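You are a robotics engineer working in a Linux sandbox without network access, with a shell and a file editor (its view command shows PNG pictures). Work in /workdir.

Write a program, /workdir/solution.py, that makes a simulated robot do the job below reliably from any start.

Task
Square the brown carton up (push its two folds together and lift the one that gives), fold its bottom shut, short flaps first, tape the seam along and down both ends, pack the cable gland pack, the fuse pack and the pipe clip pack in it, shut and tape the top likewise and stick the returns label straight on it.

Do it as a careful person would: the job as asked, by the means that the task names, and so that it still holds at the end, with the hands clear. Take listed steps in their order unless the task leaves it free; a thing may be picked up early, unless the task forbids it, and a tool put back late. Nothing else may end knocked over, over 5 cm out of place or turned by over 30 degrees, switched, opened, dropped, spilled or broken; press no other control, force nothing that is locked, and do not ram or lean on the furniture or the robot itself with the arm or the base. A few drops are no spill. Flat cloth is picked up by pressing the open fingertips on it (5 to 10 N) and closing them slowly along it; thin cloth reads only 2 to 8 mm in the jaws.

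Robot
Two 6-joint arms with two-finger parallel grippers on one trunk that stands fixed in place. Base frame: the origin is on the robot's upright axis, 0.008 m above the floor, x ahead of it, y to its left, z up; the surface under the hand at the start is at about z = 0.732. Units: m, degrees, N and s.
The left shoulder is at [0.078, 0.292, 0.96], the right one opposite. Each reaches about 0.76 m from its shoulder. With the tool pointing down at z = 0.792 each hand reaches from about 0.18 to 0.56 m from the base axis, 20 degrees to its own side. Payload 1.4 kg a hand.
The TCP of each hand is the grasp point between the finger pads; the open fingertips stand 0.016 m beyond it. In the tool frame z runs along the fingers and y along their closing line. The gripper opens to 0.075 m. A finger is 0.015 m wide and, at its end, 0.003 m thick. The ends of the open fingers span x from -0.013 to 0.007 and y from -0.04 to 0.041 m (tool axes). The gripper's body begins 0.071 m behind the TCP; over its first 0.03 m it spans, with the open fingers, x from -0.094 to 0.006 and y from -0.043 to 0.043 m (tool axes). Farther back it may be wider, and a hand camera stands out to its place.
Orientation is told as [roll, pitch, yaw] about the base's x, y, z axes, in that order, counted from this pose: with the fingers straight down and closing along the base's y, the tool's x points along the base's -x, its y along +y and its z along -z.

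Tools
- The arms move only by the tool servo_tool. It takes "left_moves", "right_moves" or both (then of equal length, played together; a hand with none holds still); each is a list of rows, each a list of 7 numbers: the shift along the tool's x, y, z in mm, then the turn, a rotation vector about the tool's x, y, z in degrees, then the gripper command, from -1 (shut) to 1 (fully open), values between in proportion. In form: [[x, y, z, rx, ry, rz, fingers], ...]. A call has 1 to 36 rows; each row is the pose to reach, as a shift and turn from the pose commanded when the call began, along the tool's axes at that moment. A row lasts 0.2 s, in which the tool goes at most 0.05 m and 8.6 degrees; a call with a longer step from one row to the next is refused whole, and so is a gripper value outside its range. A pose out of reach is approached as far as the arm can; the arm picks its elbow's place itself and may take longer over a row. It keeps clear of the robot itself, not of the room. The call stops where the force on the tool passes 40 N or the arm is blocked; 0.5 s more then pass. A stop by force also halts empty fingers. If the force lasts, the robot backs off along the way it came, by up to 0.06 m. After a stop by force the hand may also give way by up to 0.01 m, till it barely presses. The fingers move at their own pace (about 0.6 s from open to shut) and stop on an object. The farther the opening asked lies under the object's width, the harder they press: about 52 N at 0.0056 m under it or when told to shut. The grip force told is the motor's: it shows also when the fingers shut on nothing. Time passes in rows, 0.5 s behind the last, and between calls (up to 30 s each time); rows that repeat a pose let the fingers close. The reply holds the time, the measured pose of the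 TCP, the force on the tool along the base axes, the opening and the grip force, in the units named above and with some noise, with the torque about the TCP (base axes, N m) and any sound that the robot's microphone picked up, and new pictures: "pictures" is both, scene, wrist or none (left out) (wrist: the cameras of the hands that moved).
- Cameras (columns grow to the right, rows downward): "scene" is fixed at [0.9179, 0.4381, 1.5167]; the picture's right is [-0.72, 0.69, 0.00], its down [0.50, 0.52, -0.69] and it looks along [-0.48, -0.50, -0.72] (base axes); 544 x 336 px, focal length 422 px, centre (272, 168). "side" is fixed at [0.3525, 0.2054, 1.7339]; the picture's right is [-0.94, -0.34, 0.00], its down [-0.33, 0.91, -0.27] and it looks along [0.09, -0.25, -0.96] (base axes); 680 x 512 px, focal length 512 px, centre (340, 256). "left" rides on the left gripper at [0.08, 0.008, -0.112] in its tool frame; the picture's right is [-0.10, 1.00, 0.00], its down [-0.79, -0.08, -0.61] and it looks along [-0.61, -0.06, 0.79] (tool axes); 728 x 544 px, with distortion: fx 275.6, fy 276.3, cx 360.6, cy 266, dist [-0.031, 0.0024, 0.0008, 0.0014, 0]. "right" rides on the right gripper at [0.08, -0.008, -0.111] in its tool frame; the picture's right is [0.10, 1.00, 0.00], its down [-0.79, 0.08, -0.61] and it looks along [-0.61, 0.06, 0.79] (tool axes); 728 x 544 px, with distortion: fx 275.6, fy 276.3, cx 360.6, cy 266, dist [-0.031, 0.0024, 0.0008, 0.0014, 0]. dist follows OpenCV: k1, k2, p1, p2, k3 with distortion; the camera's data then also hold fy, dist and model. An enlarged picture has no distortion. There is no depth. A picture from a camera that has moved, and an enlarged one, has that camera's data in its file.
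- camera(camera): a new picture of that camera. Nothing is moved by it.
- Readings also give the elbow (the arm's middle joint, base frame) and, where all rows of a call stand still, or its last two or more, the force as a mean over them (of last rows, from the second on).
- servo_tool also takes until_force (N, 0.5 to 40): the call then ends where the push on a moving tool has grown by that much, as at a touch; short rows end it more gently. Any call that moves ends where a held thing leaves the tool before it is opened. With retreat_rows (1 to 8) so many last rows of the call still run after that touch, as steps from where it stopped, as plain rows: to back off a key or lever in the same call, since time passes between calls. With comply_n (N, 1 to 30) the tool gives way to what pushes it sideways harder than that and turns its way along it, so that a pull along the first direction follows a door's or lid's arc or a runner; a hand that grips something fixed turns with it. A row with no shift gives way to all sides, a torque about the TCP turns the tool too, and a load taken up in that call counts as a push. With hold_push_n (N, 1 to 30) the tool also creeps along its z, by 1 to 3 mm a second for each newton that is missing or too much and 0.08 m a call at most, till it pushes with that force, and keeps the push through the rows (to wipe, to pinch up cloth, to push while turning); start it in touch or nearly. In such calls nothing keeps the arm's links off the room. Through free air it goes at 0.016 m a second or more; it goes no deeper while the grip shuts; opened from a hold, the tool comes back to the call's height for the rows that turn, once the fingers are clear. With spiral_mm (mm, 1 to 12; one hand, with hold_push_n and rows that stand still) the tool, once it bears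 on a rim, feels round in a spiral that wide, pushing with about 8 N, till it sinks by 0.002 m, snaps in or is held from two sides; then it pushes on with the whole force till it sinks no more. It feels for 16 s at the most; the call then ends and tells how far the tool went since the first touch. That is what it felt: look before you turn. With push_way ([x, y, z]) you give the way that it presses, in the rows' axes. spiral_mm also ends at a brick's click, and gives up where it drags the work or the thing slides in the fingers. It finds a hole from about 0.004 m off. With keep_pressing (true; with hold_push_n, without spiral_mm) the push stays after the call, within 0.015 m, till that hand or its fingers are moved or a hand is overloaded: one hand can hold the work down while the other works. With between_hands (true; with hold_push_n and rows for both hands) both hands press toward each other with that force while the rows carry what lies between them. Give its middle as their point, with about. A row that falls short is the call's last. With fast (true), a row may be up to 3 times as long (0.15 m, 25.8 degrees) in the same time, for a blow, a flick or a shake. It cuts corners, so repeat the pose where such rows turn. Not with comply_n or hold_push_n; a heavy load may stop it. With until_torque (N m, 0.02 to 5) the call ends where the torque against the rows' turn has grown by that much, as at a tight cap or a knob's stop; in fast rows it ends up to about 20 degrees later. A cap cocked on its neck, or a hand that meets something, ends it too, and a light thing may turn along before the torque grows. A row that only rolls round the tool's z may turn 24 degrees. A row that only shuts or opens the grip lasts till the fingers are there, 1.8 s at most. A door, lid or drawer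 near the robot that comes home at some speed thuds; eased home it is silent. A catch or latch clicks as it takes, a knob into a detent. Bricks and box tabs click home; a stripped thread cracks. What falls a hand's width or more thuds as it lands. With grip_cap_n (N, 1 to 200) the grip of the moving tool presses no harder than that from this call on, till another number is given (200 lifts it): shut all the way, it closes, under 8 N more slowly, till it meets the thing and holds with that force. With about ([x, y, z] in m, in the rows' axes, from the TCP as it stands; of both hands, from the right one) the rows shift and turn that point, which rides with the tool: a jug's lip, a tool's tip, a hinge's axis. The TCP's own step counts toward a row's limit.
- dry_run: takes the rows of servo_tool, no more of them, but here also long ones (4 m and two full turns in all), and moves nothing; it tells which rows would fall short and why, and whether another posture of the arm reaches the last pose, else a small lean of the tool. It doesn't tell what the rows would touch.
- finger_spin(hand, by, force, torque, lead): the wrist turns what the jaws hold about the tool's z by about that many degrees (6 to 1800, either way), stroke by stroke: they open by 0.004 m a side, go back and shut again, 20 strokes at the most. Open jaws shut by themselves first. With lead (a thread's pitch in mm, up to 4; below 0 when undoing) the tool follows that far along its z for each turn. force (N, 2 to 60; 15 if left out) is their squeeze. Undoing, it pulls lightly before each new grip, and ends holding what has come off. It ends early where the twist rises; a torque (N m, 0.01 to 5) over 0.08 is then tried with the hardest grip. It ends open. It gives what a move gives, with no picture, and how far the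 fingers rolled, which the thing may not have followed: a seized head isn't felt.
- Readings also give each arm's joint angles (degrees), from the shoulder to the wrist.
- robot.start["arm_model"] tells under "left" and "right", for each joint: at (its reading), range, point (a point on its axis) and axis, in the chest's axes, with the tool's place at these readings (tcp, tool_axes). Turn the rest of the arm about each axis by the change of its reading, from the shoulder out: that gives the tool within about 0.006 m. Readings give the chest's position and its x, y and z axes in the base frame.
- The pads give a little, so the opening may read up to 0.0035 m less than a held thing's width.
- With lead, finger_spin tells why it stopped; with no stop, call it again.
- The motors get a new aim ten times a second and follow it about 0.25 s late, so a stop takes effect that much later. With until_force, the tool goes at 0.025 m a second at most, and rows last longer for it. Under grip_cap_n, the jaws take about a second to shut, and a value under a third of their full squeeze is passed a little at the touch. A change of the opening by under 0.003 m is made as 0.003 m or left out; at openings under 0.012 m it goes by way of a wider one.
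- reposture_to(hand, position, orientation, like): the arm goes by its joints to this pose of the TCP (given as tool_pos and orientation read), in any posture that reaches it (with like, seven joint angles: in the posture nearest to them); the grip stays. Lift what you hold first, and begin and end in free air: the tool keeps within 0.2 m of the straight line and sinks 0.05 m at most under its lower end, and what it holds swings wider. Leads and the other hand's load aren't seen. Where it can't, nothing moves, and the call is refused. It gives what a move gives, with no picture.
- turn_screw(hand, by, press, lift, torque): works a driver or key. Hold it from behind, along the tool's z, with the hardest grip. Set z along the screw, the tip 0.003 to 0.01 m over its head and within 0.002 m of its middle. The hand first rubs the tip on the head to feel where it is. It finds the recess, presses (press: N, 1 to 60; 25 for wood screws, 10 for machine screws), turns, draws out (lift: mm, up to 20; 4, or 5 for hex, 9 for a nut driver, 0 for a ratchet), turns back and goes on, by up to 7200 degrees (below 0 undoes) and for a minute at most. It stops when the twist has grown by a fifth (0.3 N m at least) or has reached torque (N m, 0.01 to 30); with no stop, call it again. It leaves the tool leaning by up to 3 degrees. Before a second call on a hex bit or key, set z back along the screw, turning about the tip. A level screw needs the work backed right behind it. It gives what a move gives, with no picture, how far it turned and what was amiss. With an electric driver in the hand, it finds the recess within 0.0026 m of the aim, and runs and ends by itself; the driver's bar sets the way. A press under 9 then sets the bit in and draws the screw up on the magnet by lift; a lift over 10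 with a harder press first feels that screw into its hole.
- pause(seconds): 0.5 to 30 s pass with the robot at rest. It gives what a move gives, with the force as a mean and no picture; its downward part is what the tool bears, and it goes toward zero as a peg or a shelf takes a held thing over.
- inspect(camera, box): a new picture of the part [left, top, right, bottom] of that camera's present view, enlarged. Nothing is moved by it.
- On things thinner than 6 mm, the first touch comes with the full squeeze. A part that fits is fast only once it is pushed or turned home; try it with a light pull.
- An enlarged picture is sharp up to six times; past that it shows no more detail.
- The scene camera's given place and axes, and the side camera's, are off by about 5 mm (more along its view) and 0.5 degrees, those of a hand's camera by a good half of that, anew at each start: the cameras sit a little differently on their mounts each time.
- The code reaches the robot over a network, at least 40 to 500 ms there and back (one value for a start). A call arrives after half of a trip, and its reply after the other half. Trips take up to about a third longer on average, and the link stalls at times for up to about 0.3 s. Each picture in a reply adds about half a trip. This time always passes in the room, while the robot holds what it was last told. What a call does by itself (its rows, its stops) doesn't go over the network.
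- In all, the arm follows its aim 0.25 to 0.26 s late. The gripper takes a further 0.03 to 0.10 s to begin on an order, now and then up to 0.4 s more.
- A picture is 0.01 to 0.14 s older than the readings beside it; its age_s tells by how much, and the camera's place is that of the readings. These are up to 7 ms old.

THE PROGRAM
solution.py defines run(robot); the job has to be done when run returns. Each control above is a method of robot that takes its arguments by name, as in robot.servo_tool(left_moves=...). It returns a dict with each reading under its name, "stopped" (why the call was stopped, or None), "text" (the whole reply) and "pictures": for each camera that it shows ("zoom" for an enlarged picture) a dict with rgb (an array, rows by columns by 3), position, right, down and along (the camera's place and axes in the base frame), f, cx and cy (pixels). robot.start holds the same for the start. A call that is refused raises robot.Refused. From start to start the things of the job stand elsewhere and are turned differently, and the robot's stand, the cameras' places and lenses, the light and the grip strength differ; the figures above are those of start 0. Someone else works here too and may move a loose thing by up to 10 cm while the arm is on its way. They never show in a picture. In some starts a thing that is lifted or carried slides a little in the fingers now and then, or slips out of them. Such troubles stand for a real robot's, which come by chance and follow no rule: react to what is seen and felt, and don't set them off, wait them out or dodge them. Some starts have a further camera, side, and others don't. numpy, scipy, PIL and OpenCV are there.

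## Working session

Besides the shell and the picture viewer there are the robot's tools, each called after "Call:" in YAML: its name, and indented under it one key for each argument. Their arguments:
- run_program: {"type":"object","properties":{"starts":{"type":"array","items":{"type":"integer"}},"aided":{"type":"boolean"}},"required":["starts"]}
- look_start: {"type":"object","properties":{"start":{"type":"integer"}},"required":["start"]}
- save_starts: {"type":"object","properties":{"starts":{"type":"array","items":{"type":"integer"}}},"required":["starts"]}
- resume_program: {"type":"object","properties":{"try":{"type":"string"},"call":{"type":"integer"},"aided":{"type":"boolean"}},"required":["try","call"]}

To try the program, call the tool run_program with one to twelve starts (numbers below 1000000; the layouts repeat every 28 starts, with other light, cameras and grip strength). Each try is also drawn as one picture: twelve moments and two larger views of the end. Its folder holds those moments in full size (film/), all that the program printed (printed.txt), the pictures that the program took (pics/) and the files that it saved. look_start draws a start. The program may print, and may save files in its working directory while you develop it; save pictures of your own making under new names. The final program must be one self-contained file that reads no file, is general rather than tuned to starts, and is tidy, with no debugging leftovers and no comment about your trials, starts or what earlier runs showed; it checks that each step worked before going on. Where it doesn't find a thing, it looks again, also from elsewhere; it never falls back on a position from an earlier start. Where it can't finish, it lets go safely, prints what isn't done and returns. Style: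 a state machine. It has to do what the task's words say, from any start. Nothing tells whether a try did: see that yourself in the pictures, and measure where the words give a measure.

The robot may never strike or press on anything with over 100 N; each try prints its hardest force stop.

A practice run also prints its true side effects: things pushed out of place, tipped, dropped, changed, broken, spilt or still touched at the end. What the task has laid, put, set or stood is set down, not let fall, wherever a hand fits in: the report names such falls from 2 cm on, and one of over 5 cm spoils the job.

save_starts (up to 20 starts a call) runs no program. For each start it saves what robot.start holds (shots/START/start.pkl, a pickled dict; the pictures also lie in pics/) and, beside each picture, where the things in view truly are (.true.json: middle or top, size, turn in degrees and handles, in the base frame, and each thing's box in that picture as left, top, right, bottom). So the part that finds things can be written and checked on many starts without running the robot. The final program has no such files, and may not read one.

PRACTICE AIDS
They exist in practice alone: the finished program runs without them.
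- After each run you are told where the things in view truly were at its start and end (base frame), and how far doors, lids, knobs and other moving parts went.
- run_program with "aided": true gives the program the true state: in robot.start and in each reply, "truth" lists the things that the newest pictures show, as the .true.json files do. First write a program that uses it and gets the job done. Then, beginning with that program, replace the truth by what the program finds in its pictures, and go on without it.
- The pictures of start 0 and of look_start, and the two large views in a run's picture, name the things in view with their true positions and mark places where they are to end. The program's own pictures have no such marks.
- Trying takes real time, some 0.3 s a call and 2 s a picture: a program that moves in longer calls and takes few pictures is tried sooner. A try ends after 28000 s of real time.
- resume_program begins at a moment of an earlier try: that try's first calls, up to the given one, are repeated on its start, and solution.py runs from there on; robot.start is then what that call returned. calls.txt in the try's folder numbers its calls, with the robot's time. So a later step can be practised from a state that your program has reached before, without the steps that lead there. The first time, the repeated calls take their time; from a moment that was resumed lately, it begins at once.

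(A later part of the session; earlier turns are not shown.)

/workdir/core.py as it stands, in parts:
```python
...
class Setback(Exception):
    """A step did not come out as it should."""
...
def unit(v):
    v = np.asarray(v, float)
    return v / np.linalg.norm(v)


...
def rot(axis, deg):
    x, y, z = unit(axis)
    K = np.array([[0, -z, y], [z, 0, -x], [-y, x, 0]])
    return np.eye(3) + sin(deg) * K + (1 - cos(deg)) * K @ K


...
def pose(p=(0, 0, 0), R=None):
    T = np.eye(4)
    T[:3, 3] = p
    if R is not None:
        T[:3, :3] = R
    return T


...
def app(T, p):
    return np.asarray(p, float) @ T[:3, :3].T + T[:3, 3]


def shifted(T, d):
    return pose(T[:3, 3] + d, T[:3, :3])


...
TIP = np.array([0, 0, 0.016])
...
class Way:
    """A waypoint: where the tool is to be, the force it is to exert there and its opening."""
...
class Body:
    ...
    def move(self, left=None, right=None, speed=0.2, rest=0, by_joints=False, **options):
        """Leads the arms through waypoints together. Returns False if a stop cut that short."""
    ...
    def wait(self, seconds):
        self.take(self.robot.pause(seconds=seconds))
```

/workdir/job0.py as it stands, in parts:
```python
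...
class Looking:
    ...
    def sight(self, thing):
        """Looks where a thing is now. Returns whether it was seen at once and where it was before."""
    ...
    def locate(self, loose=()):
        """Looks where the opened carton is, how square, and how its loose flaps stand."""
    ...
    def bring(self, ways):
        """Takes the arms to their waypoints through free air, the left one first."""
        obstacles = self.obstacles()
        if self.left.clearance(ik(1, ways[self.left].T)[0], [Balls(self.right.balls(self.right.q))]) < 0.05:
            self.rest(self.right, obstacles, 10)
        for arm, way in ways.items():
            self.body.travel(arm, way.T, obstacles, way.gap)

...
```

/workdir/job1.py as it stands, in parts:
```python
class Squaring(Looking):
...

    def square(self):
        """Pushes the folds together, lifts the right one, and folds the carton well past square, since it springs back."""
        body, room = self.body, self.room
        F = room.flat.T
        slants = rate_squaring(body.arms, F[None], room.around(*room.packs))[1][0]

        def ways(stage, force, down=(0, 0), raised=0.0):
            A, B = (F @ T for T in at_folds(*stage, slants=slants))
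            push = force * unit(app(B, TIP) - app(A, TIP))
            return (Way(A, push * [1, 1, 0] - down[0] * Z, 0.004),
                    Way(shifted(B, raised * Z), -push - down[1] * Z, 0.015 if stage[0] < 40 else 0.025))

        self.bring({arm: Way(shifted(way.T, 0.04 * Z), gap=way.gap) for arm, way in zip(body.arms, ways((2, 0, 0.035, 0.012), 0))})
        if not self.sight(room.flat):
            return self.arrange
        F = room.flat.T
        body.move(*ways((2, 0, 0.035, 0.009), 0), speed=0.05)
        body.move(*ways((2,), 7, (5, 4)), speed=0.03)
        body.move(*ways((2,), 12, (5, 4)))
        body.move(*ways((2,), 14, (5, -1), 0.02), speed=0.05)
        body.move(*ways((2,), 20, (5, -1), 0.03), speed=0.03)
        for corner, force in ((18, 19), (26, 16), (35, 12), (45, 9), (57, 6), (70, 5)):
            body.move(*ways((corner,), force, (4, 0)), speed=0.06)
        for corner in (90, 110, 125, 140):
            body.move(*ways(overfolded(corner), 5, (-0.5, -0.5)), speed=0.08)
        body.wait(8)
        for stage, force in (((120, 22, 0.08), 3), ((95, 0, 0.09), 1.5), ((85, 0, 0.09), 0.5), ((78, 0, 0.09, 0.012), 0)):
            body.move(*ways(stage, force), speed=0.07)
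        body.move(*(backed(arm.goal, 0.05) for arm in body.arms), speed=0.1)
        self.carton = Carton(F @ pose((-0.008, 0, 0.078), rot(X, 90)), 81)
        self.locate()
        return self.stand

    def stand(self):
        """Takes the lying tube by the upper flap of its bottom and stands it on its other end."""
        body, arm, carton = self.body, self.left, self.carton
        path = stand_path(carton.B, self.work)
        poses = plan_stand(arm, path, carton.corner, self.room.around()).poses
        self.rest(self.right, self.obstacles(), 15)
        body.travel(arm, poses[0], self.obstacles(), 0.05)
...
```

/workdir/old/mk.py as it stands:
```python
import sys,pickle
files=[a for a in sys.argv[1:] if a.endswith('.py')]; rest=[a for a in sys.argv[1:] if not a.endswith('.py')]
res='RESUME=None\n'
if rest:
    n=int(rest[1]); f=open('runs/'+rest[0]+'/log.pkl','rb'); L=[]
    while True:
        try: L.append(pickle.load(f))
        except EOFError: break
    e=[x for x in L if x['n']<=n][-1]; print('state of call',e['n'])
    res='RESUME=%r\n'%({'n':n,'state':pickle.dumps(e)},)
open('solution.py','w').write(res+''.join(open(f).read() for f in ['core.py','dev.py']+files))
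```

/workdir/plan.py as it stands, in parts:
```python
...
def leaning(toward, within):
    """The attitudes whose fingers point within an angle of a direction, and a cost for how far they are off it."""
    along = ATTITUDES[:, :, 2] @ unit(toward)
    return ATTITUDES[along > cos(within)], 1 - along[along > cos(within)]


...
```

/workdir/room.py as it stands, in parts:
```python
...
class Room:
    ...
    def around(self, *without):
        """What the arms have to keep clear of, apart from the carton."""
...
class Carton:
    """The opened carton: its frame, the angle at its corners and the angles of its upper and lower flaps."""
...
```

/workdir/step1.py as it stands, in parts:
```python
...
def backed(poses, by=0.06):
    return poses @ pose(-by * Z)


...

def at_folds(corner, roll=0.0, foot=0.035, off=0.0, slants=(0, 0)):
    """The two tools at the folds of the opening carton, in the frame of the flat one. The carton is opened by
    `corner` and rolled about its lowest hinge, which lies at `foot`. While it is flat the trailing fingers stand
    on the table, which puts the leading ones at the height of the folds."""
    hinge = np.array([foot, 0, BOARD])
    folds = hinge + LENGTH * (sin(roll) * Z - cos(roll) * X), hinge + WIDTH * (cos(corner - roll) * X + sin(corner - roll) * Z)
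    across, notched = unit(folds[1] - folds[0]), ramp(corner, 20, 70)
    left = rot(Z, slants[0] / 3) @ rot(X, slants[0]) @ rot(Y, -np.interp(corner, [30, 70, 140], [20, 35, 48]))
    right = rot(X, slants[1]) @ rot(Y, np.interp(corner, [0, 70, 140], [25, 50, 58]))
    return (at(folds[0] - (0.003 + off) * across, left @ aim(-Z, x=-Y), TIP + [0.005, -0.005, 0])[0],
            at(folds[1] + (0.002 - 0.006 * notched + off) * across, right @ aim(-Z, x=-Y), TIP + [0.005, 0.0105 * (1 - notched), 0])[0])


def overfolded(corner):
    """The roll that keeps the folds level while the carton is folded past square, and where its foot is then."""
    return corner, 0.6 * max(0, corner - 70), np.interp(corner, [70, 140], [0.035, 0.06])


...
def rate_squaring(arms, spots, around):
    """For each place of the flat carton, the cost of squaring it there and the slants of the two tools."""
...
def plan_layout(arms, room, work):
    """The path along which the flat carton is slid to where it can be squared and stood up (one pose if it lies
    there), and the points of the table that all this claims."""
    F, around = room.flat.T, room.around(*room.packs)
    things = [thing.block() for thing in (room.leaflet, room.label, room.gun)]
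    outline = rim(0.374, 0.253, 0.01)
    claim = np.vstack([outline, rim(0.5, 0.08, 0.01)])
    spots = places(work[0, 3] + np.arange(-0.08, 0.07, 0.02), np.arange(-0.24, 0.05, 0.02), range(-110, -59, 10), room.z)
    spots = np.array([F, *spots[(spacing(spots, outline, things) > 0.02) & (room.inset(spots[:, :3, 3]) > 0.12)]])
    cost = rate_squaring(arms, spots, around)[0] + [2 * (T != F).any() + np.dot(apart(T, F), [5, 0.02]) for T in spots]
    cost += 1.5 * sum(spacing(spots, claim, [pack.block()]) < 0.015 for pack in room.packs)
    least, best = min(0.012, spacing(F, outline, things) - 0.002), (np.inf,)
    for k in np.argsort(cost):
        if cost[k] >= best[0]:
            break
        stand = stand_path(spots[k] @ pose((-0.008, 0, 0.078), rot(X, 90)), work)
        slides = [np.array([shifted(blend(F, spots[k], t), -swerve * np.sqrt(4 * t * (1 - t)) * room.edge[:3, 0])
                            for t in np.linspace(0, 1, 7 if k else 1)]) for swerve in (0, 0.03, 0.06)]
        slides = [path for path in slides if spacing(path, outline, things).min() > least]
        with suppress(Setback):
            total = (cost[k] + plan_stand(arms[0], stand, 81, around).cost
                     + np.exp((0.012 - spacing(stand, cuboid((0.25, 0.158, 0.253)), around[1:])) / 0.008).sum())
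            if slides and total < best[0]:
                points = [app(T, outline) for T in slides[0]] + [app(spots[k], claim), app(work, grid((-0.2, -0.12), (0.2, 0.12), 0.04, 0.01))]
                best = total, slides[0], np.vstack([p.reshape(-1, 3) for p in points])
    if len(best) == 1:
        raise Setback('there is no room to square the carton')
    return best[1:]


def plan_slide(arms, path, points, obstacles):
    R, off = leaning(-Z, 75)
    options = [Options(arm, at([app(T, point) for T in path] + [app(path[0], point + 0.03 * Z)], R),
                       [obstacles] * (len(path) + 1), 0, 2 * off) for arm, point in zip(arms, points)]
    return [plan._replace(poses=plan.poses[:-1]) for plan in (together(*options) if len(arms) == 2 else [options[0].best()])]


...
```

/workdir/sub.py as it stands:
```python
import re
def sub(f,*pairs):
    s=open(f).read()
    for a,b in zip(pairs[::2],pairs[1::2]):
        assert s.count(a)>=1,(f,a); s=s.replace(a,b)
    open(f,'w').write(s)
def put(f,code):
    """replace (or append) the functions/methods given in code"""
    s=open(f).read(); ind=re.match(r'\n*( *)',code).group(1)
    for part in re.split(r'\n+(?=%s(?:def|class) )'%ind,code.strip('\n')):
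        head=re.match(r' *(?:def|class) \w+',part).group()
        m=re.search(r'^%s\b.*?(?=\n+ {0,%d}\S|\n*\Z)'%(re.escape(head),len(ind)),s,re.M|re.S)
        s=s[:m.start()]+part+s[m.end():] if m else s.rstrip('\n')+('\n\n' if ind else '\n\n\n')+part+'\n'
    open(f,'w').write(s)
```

Call:
run_program:
  starts: [47,27]
  aided: true

```text
start 47: the program ran to its end; ended at 184 s after 97 calls; force stops 0; side effects: none; picture: runs/067_start47/film.png
truly, at the start (base frame, m): brown carton middle [0.483, -0.108, 0.741], turned -93.0 degrees; cable gland pack middle [0.333, 0.147, 0.759], turned -81.0 degrees; brown carton inside top [0.438, -0.106, 0.818], turned -93.0 degrees; fuse pack middle [0.45, 0.123, 0.749], turned -141.0 degrees; pipe clip pack middle [0.387, 0.307, 0.758], turned -129.0 degrees; returns label middle [0.557, 0.201, 0.814], turned -91.0 degrees; brown carton left bottom flap middle [0.399, -0.069, 0.747], turned to 0.0 degrees (shut 90.0, open 0.0); brown carton front bottom flap middle [0.394, -0.104, 0.741], turned to 0.0 degrees (shut 90.0, open 0.0); brown carton back bottom flap middle [0.387, -0.254, 0.75], turned to 0.0 degrees (shut 90.0, open 0.0); brown carton left wall middle [0.484, -0.073, 0.747], turned to 2.0 degrees (shut 90.0, open 0.0); brown carton right bottom flap middle [0.389, -0.289, 0.744], turned to -0.0 degrees (shut 90.0, open 0.0); brown carton back wall middle [0.476, -0.258, 0.75], turned to 178.0 degrees (shut 90.0, open 0.0); brown carton right wall middle [0.474, -0.293, 0.744], turned to 2.0 degrees (shut 90.0, open 0.0); brown carton left top flap middle [0.569, -0.077, 0.747], turned to 0.0 degrees (shut 90.0, open 0.0); brown carton front top flap middle [0.571, -0.112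, 0.741], turned to 0.0 degrees (shut 90.0, open 0.0); brown carton back top flap middle [0.565, -0.262, 0.75], turned to 0.0 degrees (shut 90.0, open 0.0)
truly, at the end (base frame, m): brown carton middle [0.48, -0.072, 0.741], turned -92.0 degrees; cable gland pack middle [0.333, 0.147, 0.759], turned -81.0 degrees; brown carton inside top [0.436, -0.07, 0.818], turned -92.0 degrees; fuse pack middle [0.45, 0.123, 0.749], turned -141.0 degrees; pipe clip pack middle [0.387, 0.307, 0.758], turned -129.0 degrees; returns label middle [0.557, 0.201, 0.814], turned -91.0 degrees; brown carton left bottom flap middle [0.397, -0.033, 0.747], turned to 0.2 degrees (shut 90.0, open 0.0); brown carton left wall middle [0.482, -0.036, 0.747], turned to 2.0 degrees (shut 90.0, open 0.0); brown carton front bottom flap middle [0.392, -0.068, 0.741], turned to 0.0 degrees (shut 90.0, open 0.0); brown carton right bottom flap middle [0.389, -0.253, 0.744], turned to 0.0 degrees (shut 90.0, open 0.0); brown carton back bottom flap middle [0.386, -0.218, 0.75], turned to 0.4 degrees (shut 90.0, open 0.0); brown carton right wall middle [0.474, -0.257, 0.744], turned to 2.0 degrees (shut 90.0, open 0.0); brown carton left top flap middle [0.566, -0.039, 0.747], turned to 0.2 degrees (shut 90.0, open 0.0); brown carton back wall middle [0.475, -0.221, 0.75], turned to 178.0 degrees (shut 90.0, open 0.0); brown carton front top flap middle [0.569, -0.075, 0.741], turned to 0.0 degrees (shut 90.0, open 0.0); brown carton right top flap middle [0.559, -0.259, 0.744], turned to 0.0 degrees (shut 90.0, open 0.0)
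truly, parts that move: brown carton left bottom flap turns from 90 (shut) to 0 (open) degrees: 0 at the start, 0 to 0.2 on the way, 0.2 at the end; brown carton front bottom flap turns from 90 (shut) to 0 (open) degrees: 0 at the start, 0 to 0 on the way, 0 at the end; brown carton back bottom flap turns from 90 (shut) to 0 (open) degrees: 0 at the start, 0 to 0.4 on the way, 0.4 at the end; brown carton left wall turns from 90 (shut) to 0 (open) degrees: 2 at the start, 2 to 2.1 on the way, 2 at the end; brown carton right bottom flap turns from 90 (shut) to 0 (open) degrees: -0 at the start, -0 to -0 on the way, 0 at the end; brown carton back wall turns from 90 (shut) to 0 (open) degrees: 178 at the start, 177.9 to 178 on the way, 178 at the end; brown carton right wall turns from 90 (shut) to 0 (open) degrees: 2 at the start, 2 to 2.1 on the way, 2 at the end; brown carton left top flap turns from 90 (shut) to 0 (open) degrees: 0 at the start, 0 to 0.2 on the way, 0.2 at the end

start 27: the program ran to its end; ended at 138 s after 83 calls; force stops 0; side effects: none; picture: runs/067_start27/film.png
truly, at the start (base frame, m): brown carton middle [0.542, -0.238, 0.752], turned -95.0 degrees; cable gland pack middle [0.532, -0.008, 0.77], turned -179.0 degrees; brown carton inside top [0.498, -0.233, 0.828], turned -95.0 degrees; fuse pack middle [0.696, 0.016, 0.76], turned 58.0 degrees; pipe clip pack middle [0.721, 0.153, 0.769], turned 104.0 degrees; returns label middle [0.78, -0.043, 0.825], turned -106.0 degrees; brown carton front bottom flap middle [0.454, -0.229, 0.752], turned to 0.0 degrees (shut 90.0, open 0.0); brown carton left bottom flap middle [0.461, -0.194, 0.758], turned to 0.0 degrees (shut 90.0, open 0.0); brown carton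 back bottom flap middle [0.439, -0.378, 0.761], turned to 0.0 degrees (shut 90.0, open 0.0); brown carton left wall middle [0.545, -0.203, 0.758], turned to 2.0 degrees (shut 90.0, open 0.0); brown carton back wall middle [0.528, -0.387, 0.761], turned to 178.0 degrees (shut 90.0, open 0.0); brown carton left top flap middle [0.63, -0.211, 0.758], turned to 0.0 degrees (shut 90.0, open 0.0); brown carton front top flap middle [0.631, -0.246, 0.752], turned to 0.0 degrees (shut 90.0, open 0.0); brown carton back top flap middle [0.616, -0.395, 0.761], turned to 0.0 degrees (shut 90.0, open 0.0)
truly, at the end (base frame, m): cable gland pack middle [0.604, 0.282, 0.77], turned -149.0 degrees; brown carton inside top [0.498, -0.233, 0.828], turned -95.0 degrees; fuse pack middle [0.692, 0.019, 0.76], turned 57.0 degrees; pipe clip pack middle [0.721, 0.153, 0.769], turned 104.0 degrees; returns label middle [0.78, -0.043, 0.825], turned -106.0 degrees; brown carton back bottom flap middle [0.439, -0.378, 0.761], turned to 0.0 degrees (shut 90.0, open 0.0); brown carton left bottom flap middle [0.461, -0.194, 0.758], turned to 0.0 degrees (shut 90.0, open 0.0); brown carton front bottom flap middle [0.454, -0.229, 0.752], turned to 0.0 degrees (shut 90.0, open 0.0); brown carton left wall middle [0.545, -0.203, 0.758], turned to 2.0 degrees (shut 90.0, open 0.0); brown carton back wall middle [0.528, -0.387, 0.761], turned to 178.0 degrees (shut 90.0, open 0.0); label feeder middle [0.805, -0.05, 0.787], turned -106.0 degrees; brown carton left top flap middle [0.63, -0.211, 0.758], turned to 0.0 degrees (shut 90.0, open 0.0); blue tape gun middle [0.486, -0.641, 0.779], turned -6.0 degrees; brown carton back top flap middle [0.616, -0.395, 0.761], turned to 0.0 degrees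 (shut 90.0, open 0.0); brown carton front top flap middle [0.631, -0.246, 0.752], turned to 0.0 degrees (shut 90.0, open 0.0)
truly, parts that move: brown carton front bottom flap turns from 90 (shut) to 0 (open) degrees: 0 at the start, 0 to 0 on the way, 0 at the end; brown carton left bottom flap turns from 90 (shut) to 0 (open) degrees: 0 at the start, 0 to 0 on the way, 0 at the end; brown carton back bottom flap turns from 90 (shut) to 0 (open) degrees: 0 at the start, 0 to 0 on the way, 0 at the end; brown carton left wall turns from 90 (shut) to 0 (open) degrees: 2 at the start, 2 to 2 on the way, 2 at the end; brown carton back wall turns from 90 (shut) to 0 (open) degrees: 178 at the start, 178 to 178 on the way, 178 at the end; brown carton left top flap turns from 90 (shut) to 0 (open) degrees: 0 at the start, 0 to 0 on the way, 0 at the end; brown carton front top flap turns from 90 (shut) to 0 (open) degrees: 0 at the start, 0 to 0 on the way, 0 at the end; brown carton back top flap turns from 90 (shut) to 0 (open) degrees: 0 at the start, 0 to 0 on the way, 0 at the end
```

```bash
cd /workdir && ./lg 067_47 square 76 peF; ./lg 067_47 76 zz -; echo; ./lg 066_47 63 69 peF; echo;  ./lg 067_27 77 zz peF
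```

```text
= 56 square 112s wall 2  @480,-183,746 y-93 t0 | ~ 62 carton True 4 share 0.98 ('473,-182', -92) ('483,-108,741', -93.0) | 63 square lp487,20,743 1,1,2 F0,-1,-2 rp470,-389,745 0,-1,-1 F0,1,-1 w2 @480,-183,746 y-93 t0 | 64 lp483,4,741 -3,-6,-0 F-1,-6,-5 rp466,-372,745 -4,7,-1 F1,7,-5 @480,-182,746 | 65 lp484,1,742 -2,-9,1 F0,-11,-5 rp465,-370,745 -5,9,-1 F1,11,-5 | 66 lp483,0,742 -3,-9,1 F-1,-13,-5 rp464,-367,769 -6,11,3 F1,13,0 @478,-182,758 t4 | 67 lp483,-2,743 -3,-12,2 F-1,-18,-4 rp465,-364,782 -5,15,6 F1,18,0 @478,-181,763 t6 | 68 lp483,-1,743 -3,-11,2 F-1,-17,-4 rp465,-364,783 -6,8,-3 F1,17,1 @479,-181,764 | 69 lp483,0,743 -3,-10,2 F-1,-15,-4 rp464,-362,798 -7,-1,-8 F1,15,2 @478,-180,772 t8 | 70 lp484,3,742 -2,-7,2 F0,-10,-1 rp468,-359,818 -4,-12,-9 F1,13,0 @480,-178,782 t11 | 71 lp481,-27,750 -5,-37,11 F0,-1,-0 rp461,-291,850 -11,36,3 F0,-1,4 @480,-168,746 t0 | 72 lp481,-24,748 -5,-33,8 F0,2,-1 rp462,-279,868 -10,20,0 F1,0,1 @480,-167,746 | 73 lp481,-18,747 -4,-27,8 F0,2,-2 rp467,-253,879 -6,13,-5 F0,1,0 @480,-162,746 | 74 lp476,-25,793 -9,-22,9 F0,1,2 rp468,-238,887 -7,14,-3 F0,1,1 | 75 lp478,-44,839 -6,-20,11 F0,0,0 rp469,-224,894 -6,14,1 F0,1,0 | 76 lp476,-66,870 -7,-20,11 F0,0,1 rp470,-214,898 -6,14,4 F1,1,0
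~ 87 carton False 4 share 0.25 473,-174,817 y-92.5 c81 0,0,0,0 | ~ 92 carton False 4 share 0.26 473,-174,817 y-92.5 c81 0,0,0,0 | ~ 97 carton False 4 share 0.31 473,-174,817 y-92.5 c81 0,0,0,0 | !SETBACK 97 the carton is not as it should be ['square:1584', 'locate:1455'] | = end 97 159s wall 2  @478,-146,746 y-92 t0

63 square lp487,19,742 0,0,2 F0,-1,-2 rp471,-388,745 1,-1,-1 F0,0,-1 w2 @480,-183,746 y-93 t0 | 64 lp482,3,738 -4,-7,-3 F-1,-5,-4 rp466,-373,744 -4,5,-1 F1,7,-6 @479,-184,746 | 65 lp482,1,738 -4,-9,-3 F0,-11,-4 rp466,-371,745 -4,8,-1 F1,12,-5 | 66 lp482,0,739 -4,-10,-2 F-1,-12,-4 rp466,-368,768 -4,11,3 F1,13,1 w11 @479,-183,756 | 67 lp482,-2,739 -5,-13,-2 F-1,-18,-3 rp467,-361,787 -3,17,11 F2,18,-1 w18 @479,-180,766 | 68 lp482,-2,740 -4,-12,-1 F-1,-17,-3 rp467,-358,794 -3,12,8 F1,17,-2 w22 @479,-179,770 | 69 lp482,0,739 -4,-10,-2 F-1,-14,-3 rp468,-353,807 -3,8,2 F1,14,-1 w27 @480,-176,777

77 slide lp688,17,759 -4,2,-7 F3,-1,-8 w2 | 78 lp536,139,742 -18,9,-24 F-6,4,1 | 79 lp533,139,779 -3,0,-3 F-3,2,3 | ~ 83 fuse pack True 3 share 0.58 ('687,20', 58) ('692,19,760', 57.0) | !SETBACK 83 the left arm cannot reach ['arrange:1546', 'put_aside:1527', 'take_pack:1511', 'fetch:1461', 'plan_aside:1068', 'plan_carry:1054', 'rate_holds:1186' | = end 83 129s wall 2
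```

```bash
cd /workdir && export OMP_NUM_THREADS=1 && python3 - <<'E'
from sub import *
put('job1.py','''
    def square(self):
        """Pushes the folds together, lifts the right one, and folds the carton well past square, since it springs back."""
        body, room = self.body, self.room
        slants = rate_squaring(body.arms, room.flat.T[None], room.around(*room.packs))[1][0]

        def ways(stage, force, down=(0, 0), raised=0.0):
            A, B = (room.flat.T @ T for T in at_folds(*stage, slants=slants))
            push = force * unit(app(B, TIP) - app(A, TIP))
            return (Way(A, push * [1, 1, 0] - down[0] * Z, 0),
                    Way(shifted(B, raised * Z), -push - down[1] * Z, 0.015 if stage[0] < 40 else 0.025))

        def squeeze(*steps, speed=0.06):
            for step in steps:
                body.move(*ways(*step), speed=speed)
            return np.linalg.norm(app(self.left.T, TIP) - app(self.right.T, TIP))

        def let_go():
            body.move(*(backed(arm.goal, 0.05) for arm in body.arms), speed=0.1)

        flat, beside = (2,), (2, 0, 0.035, 0.009)
        self.bring({arm: Way(shifted(way.T, 0.04 * Z), gap=way.gap) for arm, way in zip(body.arms, ways(beside, 0))})
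        if not self.sight(room.flat):
            return self.arrange
        span = squeeze((beside, 0), (beside, 0, (4, 3)), (flat, 8, (4, 3)), (flat, 12, (5, 4)), speed=0.05)
        squeeze((flat, 14, (5, -1), 0.02), (flat, 21, (6, -1), 0.03), speed=0.04)
        if squeeze(((18,), 20, (5, 0)), ((26,), 16, (4, 0)), ((34,), 13, (4, 0))) > span - 0.018:
            squeeze(((18,), 13, (4, 0)), (flat, 10), (beside, 0))
            let_go()
            raise Setback('the carton has not opened')
        squeeze(((45,), 9, (4, 0)), ((57,), 6, (4, 0)), ((70,), 5, (3, 0)))
        squeeze(*((overfolded(corner), 5, (-0.5, -0.5)) for corner in (90, 110, 125, 140)), speed=0.08)
        body.wait(8)
        squeeze(((120, 22, 0.08), 3), ((97, 0, 0.09), 1.5), ((88, 0, 0.09), 0.5), ((80, 0, 0.09, 0.012), 0))
        let_go()
        self.carton = Carton(room.flat.T @ LYING)
        self.locate()
        return self.stand
''')
sub('step1.py',"spots[k] @ pose((-0.008, 0, 0.078), rot(X, 90))","spots[k] @ LYING","stand, 81, around","stand, 90, around",
"def at_folds(","LYING = pose((-0.02, 0, 0.079), rot(X, 90))\n\n\ndef at_folds(","TIP + [0.005, -0.005, 0]","TIP + [0.005, -0.003, 0]",
"""    R, off = leaning(-Z, 75)
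""","""    R, off = pads_first(-Z, 61)
""")
put('plan.py','''
def pads_first(toward, within):
    """Those of them in which the pads' ends, which grip better than the fingers' backs, meet a face in that direction."""
    R, off = leaning(toward, within)
    level = np.abs(R[:, :, 1] @ unit(toward)) < 0.12
    return R[level], off[level]
''')
E
python3 mk.py && python3 -c "import solution"
```

```text
(no output)
```

Call:
run_program:
  starts: [47]
  aided: true

```text
start 47: the program ran to its end; ended at 284 s after 153 calls; force stops 0; side effects: pk carton is still touched; pk carton right bottom is still touched; picture: runs/068_start47/film.png
truly, at the start (base frame, m): brown carton middle [0.483, -0.108, 0.741], turned -93.0 degrees; cable gland pack middle [0.333, 0.147, 0.759], turned -81.0 degrees; brown carton inside top [0.438, -0.106, 0.818], turned -93.0 degrees; fuse pack middle [0.45, 0.123, 0.749], turned -141.0 degrees; pipe clip pack middle [0.387, 0.307, 0.758], turned -129.0 degrees; returns label middle [0.557, 0.201, 0.814], turned -91.0 degrees; brown carton left bottom flap middle [0.399, -0.069, 0.747], turned to 0.0 degrees (shut 90.0, open 0.0); brown carton front bottom flap middle [0.394, -0.104, 0.741], turned to 0.0 degrees (shut 90.0, open 0.0); brown carton back bottom flap middle [0.387, -0.254, 0.75], turned to 0.0 degrees (shut 90.0, open 0.0); brown carton left wall middle [0.484, -0.073, 0.747], turned to 2.0 degrees (shut 90.0, open 0.0); brown carton right bottom flap middle [0.389, -0.289, 0.744], turned to -0.0 degrees (shut 90.0, open 0.0); brown carton back wall middle [0.476, -0.258, 0.75], turned to 178.0 degrees (shut 90.0, open 0.0); brown carton right wall middle [0.474, -0.293, 0.744], turned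 to 2.0 degrees (shut 90.0, open 0.0); brown carton left top flap middle [0.569, -0.077, 0.747], turned to 0.0 degrees (shut 90.0, open 0.0); brown carton front top flap middle [0.571, -0.112, 0.741], turned to 0.0 degrees (shut 90.0, open 0.0); brown carton back top flap middle [0.565, -0.262, 0.75], turned to 0.0 degrees (shut 90.0, open 0.0)
truly, at the end (base frame, m): brown carton middle [0.201, -0.174, 0.904], turned -66.0 degrees; cable gland pack middle [0.333, 0.147, 0.759], turned -81.0 degrees; brown carton inside top [0.265, -0.137, 0.953], turned -66.0 degrees; fuse pack middle [0.45, 0.123, 0.749], turned -141.0 degrees; pipe clip pack middle [0.387, 0.307, 0.758], turned -129.0 degrees; returns label middle [0.557, 0.201, 0.814], turned -91.0 degrees; brown carton right bottom flap middle [0.305, -0.234, 1.011], turned to -11.0 degrees (shut 90.0, open 0.0); brown carton right wall middle [0.313, -0.238, 0.927], turned to 94.4 degrees (shut 90.0, open 0.0); brown carton back bottom flap middle [0.326, -0.089, 1.0], turned to -2.1 degrees (shut 90.0, open 0.0); brown carton front bottom flap middle [0.189, -0.163, 0.991], turned to -1.4 degrees (shut 90.0, open 0.0); brown carton back wall middle [0.336, -0.101, 0.912], turned to 85.6 degrees (shut 90.0, open 0.0); brown carton left bottom flap middle [0.229, -0.054, 0.964], turned to 52.6 degrees (shut 90.0, open 0.0); brown carton right top flap middle [0.323, -0.249, 0.843], turned to -0.3 degrees (shut 90.0, open 0.0); brown carton left wall middle [0.224, -0.036, 0.89], turned to 94.4 degrees (shut 90.0, open 0.0); brown carton back top flap middle [0.343, -0.114, 0.825], turned to 7.4 degrees (shut 90.0, open 0.0); brown carton front top flap middle [0.212, -0.185, 0.817], turned to -0.4 degrees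 (shut 90.0, open 0.0)
truly, parts that move: brown carton left bottom flap turns from 90 (shut) to 0 (open) degrees: 0 at the start, 0 to 90 on the way, 52.6 at the end; brown carton front bottom flap turns from 90 (shut) to 0 (open) degrees: 0 at the start, -1.6 to 0.1 on the way, -1.4 at the end; brown carton back bottom flap turns from 90 (shut) to 0 (open) degrees: 0 at the start, -8.1 to 0 on the way, -2.1 at the end; brown carton left wall turns from 90 (shut) to 0 (open) degrees: 2 at the start, 2 to 135 on the way, 94.4 at the end; brown carton right bottom flap turns from 90 (shut) to 0 (open) degrees: -0 at the start, -13 to 45.3 on the way, -11 at the end; brown carton back wall turns from 90 (shut) to 0 (open) degrees: 178 at the start, 45 to 178 on the way, 85.6 at the end; brown carton right wall turns from 90 (shut) to 0 (open) degrees: 2 at the start, 2 to 135 on the way, 94.4 at the end; brown carton left top flap turns from 90 (shut) to 0 (open) degrees: 0 at the start, 0 to 0 on the way, 0 at the end
```

```bash
cd /workdir && ls && wc -l core.py plan.py see.py room.py step?.py job?.py dev.py && ./lg 068_47 fold_short_flaps zz peFg
```

```text
cal.pkl
cal2.py
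cal3.py
chk.py
core.py
dev.py
fake.py
job0.py
job1.py
job2.py
job3.py
job9.py
last.sh
lay.pkl
lay.py
ld.py
lg
log.pkl
log.txt
map1.py
map2.py
maps.py
mk.py
mont.py
old
p1.py
pics
plan.py
room.py
runs
see.py
shots
show.sh
solution.py
start0
step1.py
step2.py
step3.py
sub.py
t.py
top.py
v
viz.py
  441 core.py
  153 plan.py
  256 see.py
  187 room.py
  169 step1.py
   71 step2.py
   61 step3.py
  203 job0.py
   81 job1.py
   61 job2.py
   83 job3.py
   16 job9.py
   94 dev.py
 1876 total
= 122 fold_short_flaps 196s wall 89  @432,-138,866 y-49 t90 | ~ 126 carton True 4 share 0.75 428,-135,865 y-48.0 c88 -1,0,3,0 w89 @432,-138,866 y-49 t90 | 129 fold_short_flaps lp378,-53,980 1,0,0 F1,-1,-2 g50 rp499,-195,975 2,0,0 F1,1,-3 g50 | 130 lp388,-63,975 -3,4,-2 F2,-3,-2 g50 rp491,-185,969 7,-4,-4 F-2,3,-1 g50 lb12 rb10 @430,-136,866 y-50 | 131 lp397,-75,969 -5,6,1 F3,-4,-4 g50 rp488,-181,967 16,-14,3 F-3,4,-3 g50 lb28 rb14 @431,-136,866 | 132 lp408,-86,956 -3,5,3 F3,-3,-5 g50 rp481,-170,961 18,-14,11 F-2,4,-5 g50 lb51 rb30 @432,-134,866 | 133 lp408,-89,936 0,3,-0 F2,-2,-5 g31 rp483,-170,946 19,-11,12 F-2,3,-5 g31 w88 lb75 rb45 @431,-131,866 | 134 lp410,-84,927 8,7,9 F1,-4,-7 g13 rp502,-172,960 35,-6,43 F0,3,-10 g15 w87 bt9 ft-5 lb80 rb26 @438,-123,865 | 135 lp413,-80,919 17,8,16 F-1,-3,-6 g0 rp527,-183,964 57,-12,61 F0,5,-14 g5 bt16 fb-2 ft-4 lb84 rb2 @447,-116,864 t91 | 136 lp415,-81,912 21,5,21 F-1,-3,-7 g0 rp534,-181,961 61,-8,70 F1,4,-16 g5 bt19 lb90 @448,-116,864 y-48 t92 | 138 lp409,-90,948 -1,1,0 F0,0,0 g0 rp482,-159,961 19,-1,17 F-2,0,-1 g4 w86 bt8 lb53 rb-10 @397,-76,865 y-53 t90 | 139 lp398,-41,1008 -2,-1,-1 F-1,1,2 g0 rp444,-194,1008 1,-1,-5 F-2,-1,6 g4 w88 bt7 rb-13 @360,-106,911 y-55 t93 | = 139 fold_long_flaps 227s wall 88 btf=7 lbf=53 rbf=-13 @360,-106,911 y-55 t93 |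 ~ 143 carton False 4 share 0.26 428,-135,865 y-48.0 c88 68,0,68,0 | ~ 148 carton False 4 share 0.20 428,-135,865 y-48.0 c88 68,0,68,0 w93 @366,-102,911 y-60 | ~ 153 carton False 4 share 0.14 428,-135,865 y-48.0 c88 68,0,68,0 w94 bb-2 rb-11 @268,-138,908 y-66 t86 | !SETBACK 153 the carton is not as it should be ['fold_long_flaps:1646', 'locate:1465'] | = end 153 248s wall 94 bbf=-2 btf=7 lbf=53 rbf=-11 @268,-138,908 y-66 t86
```

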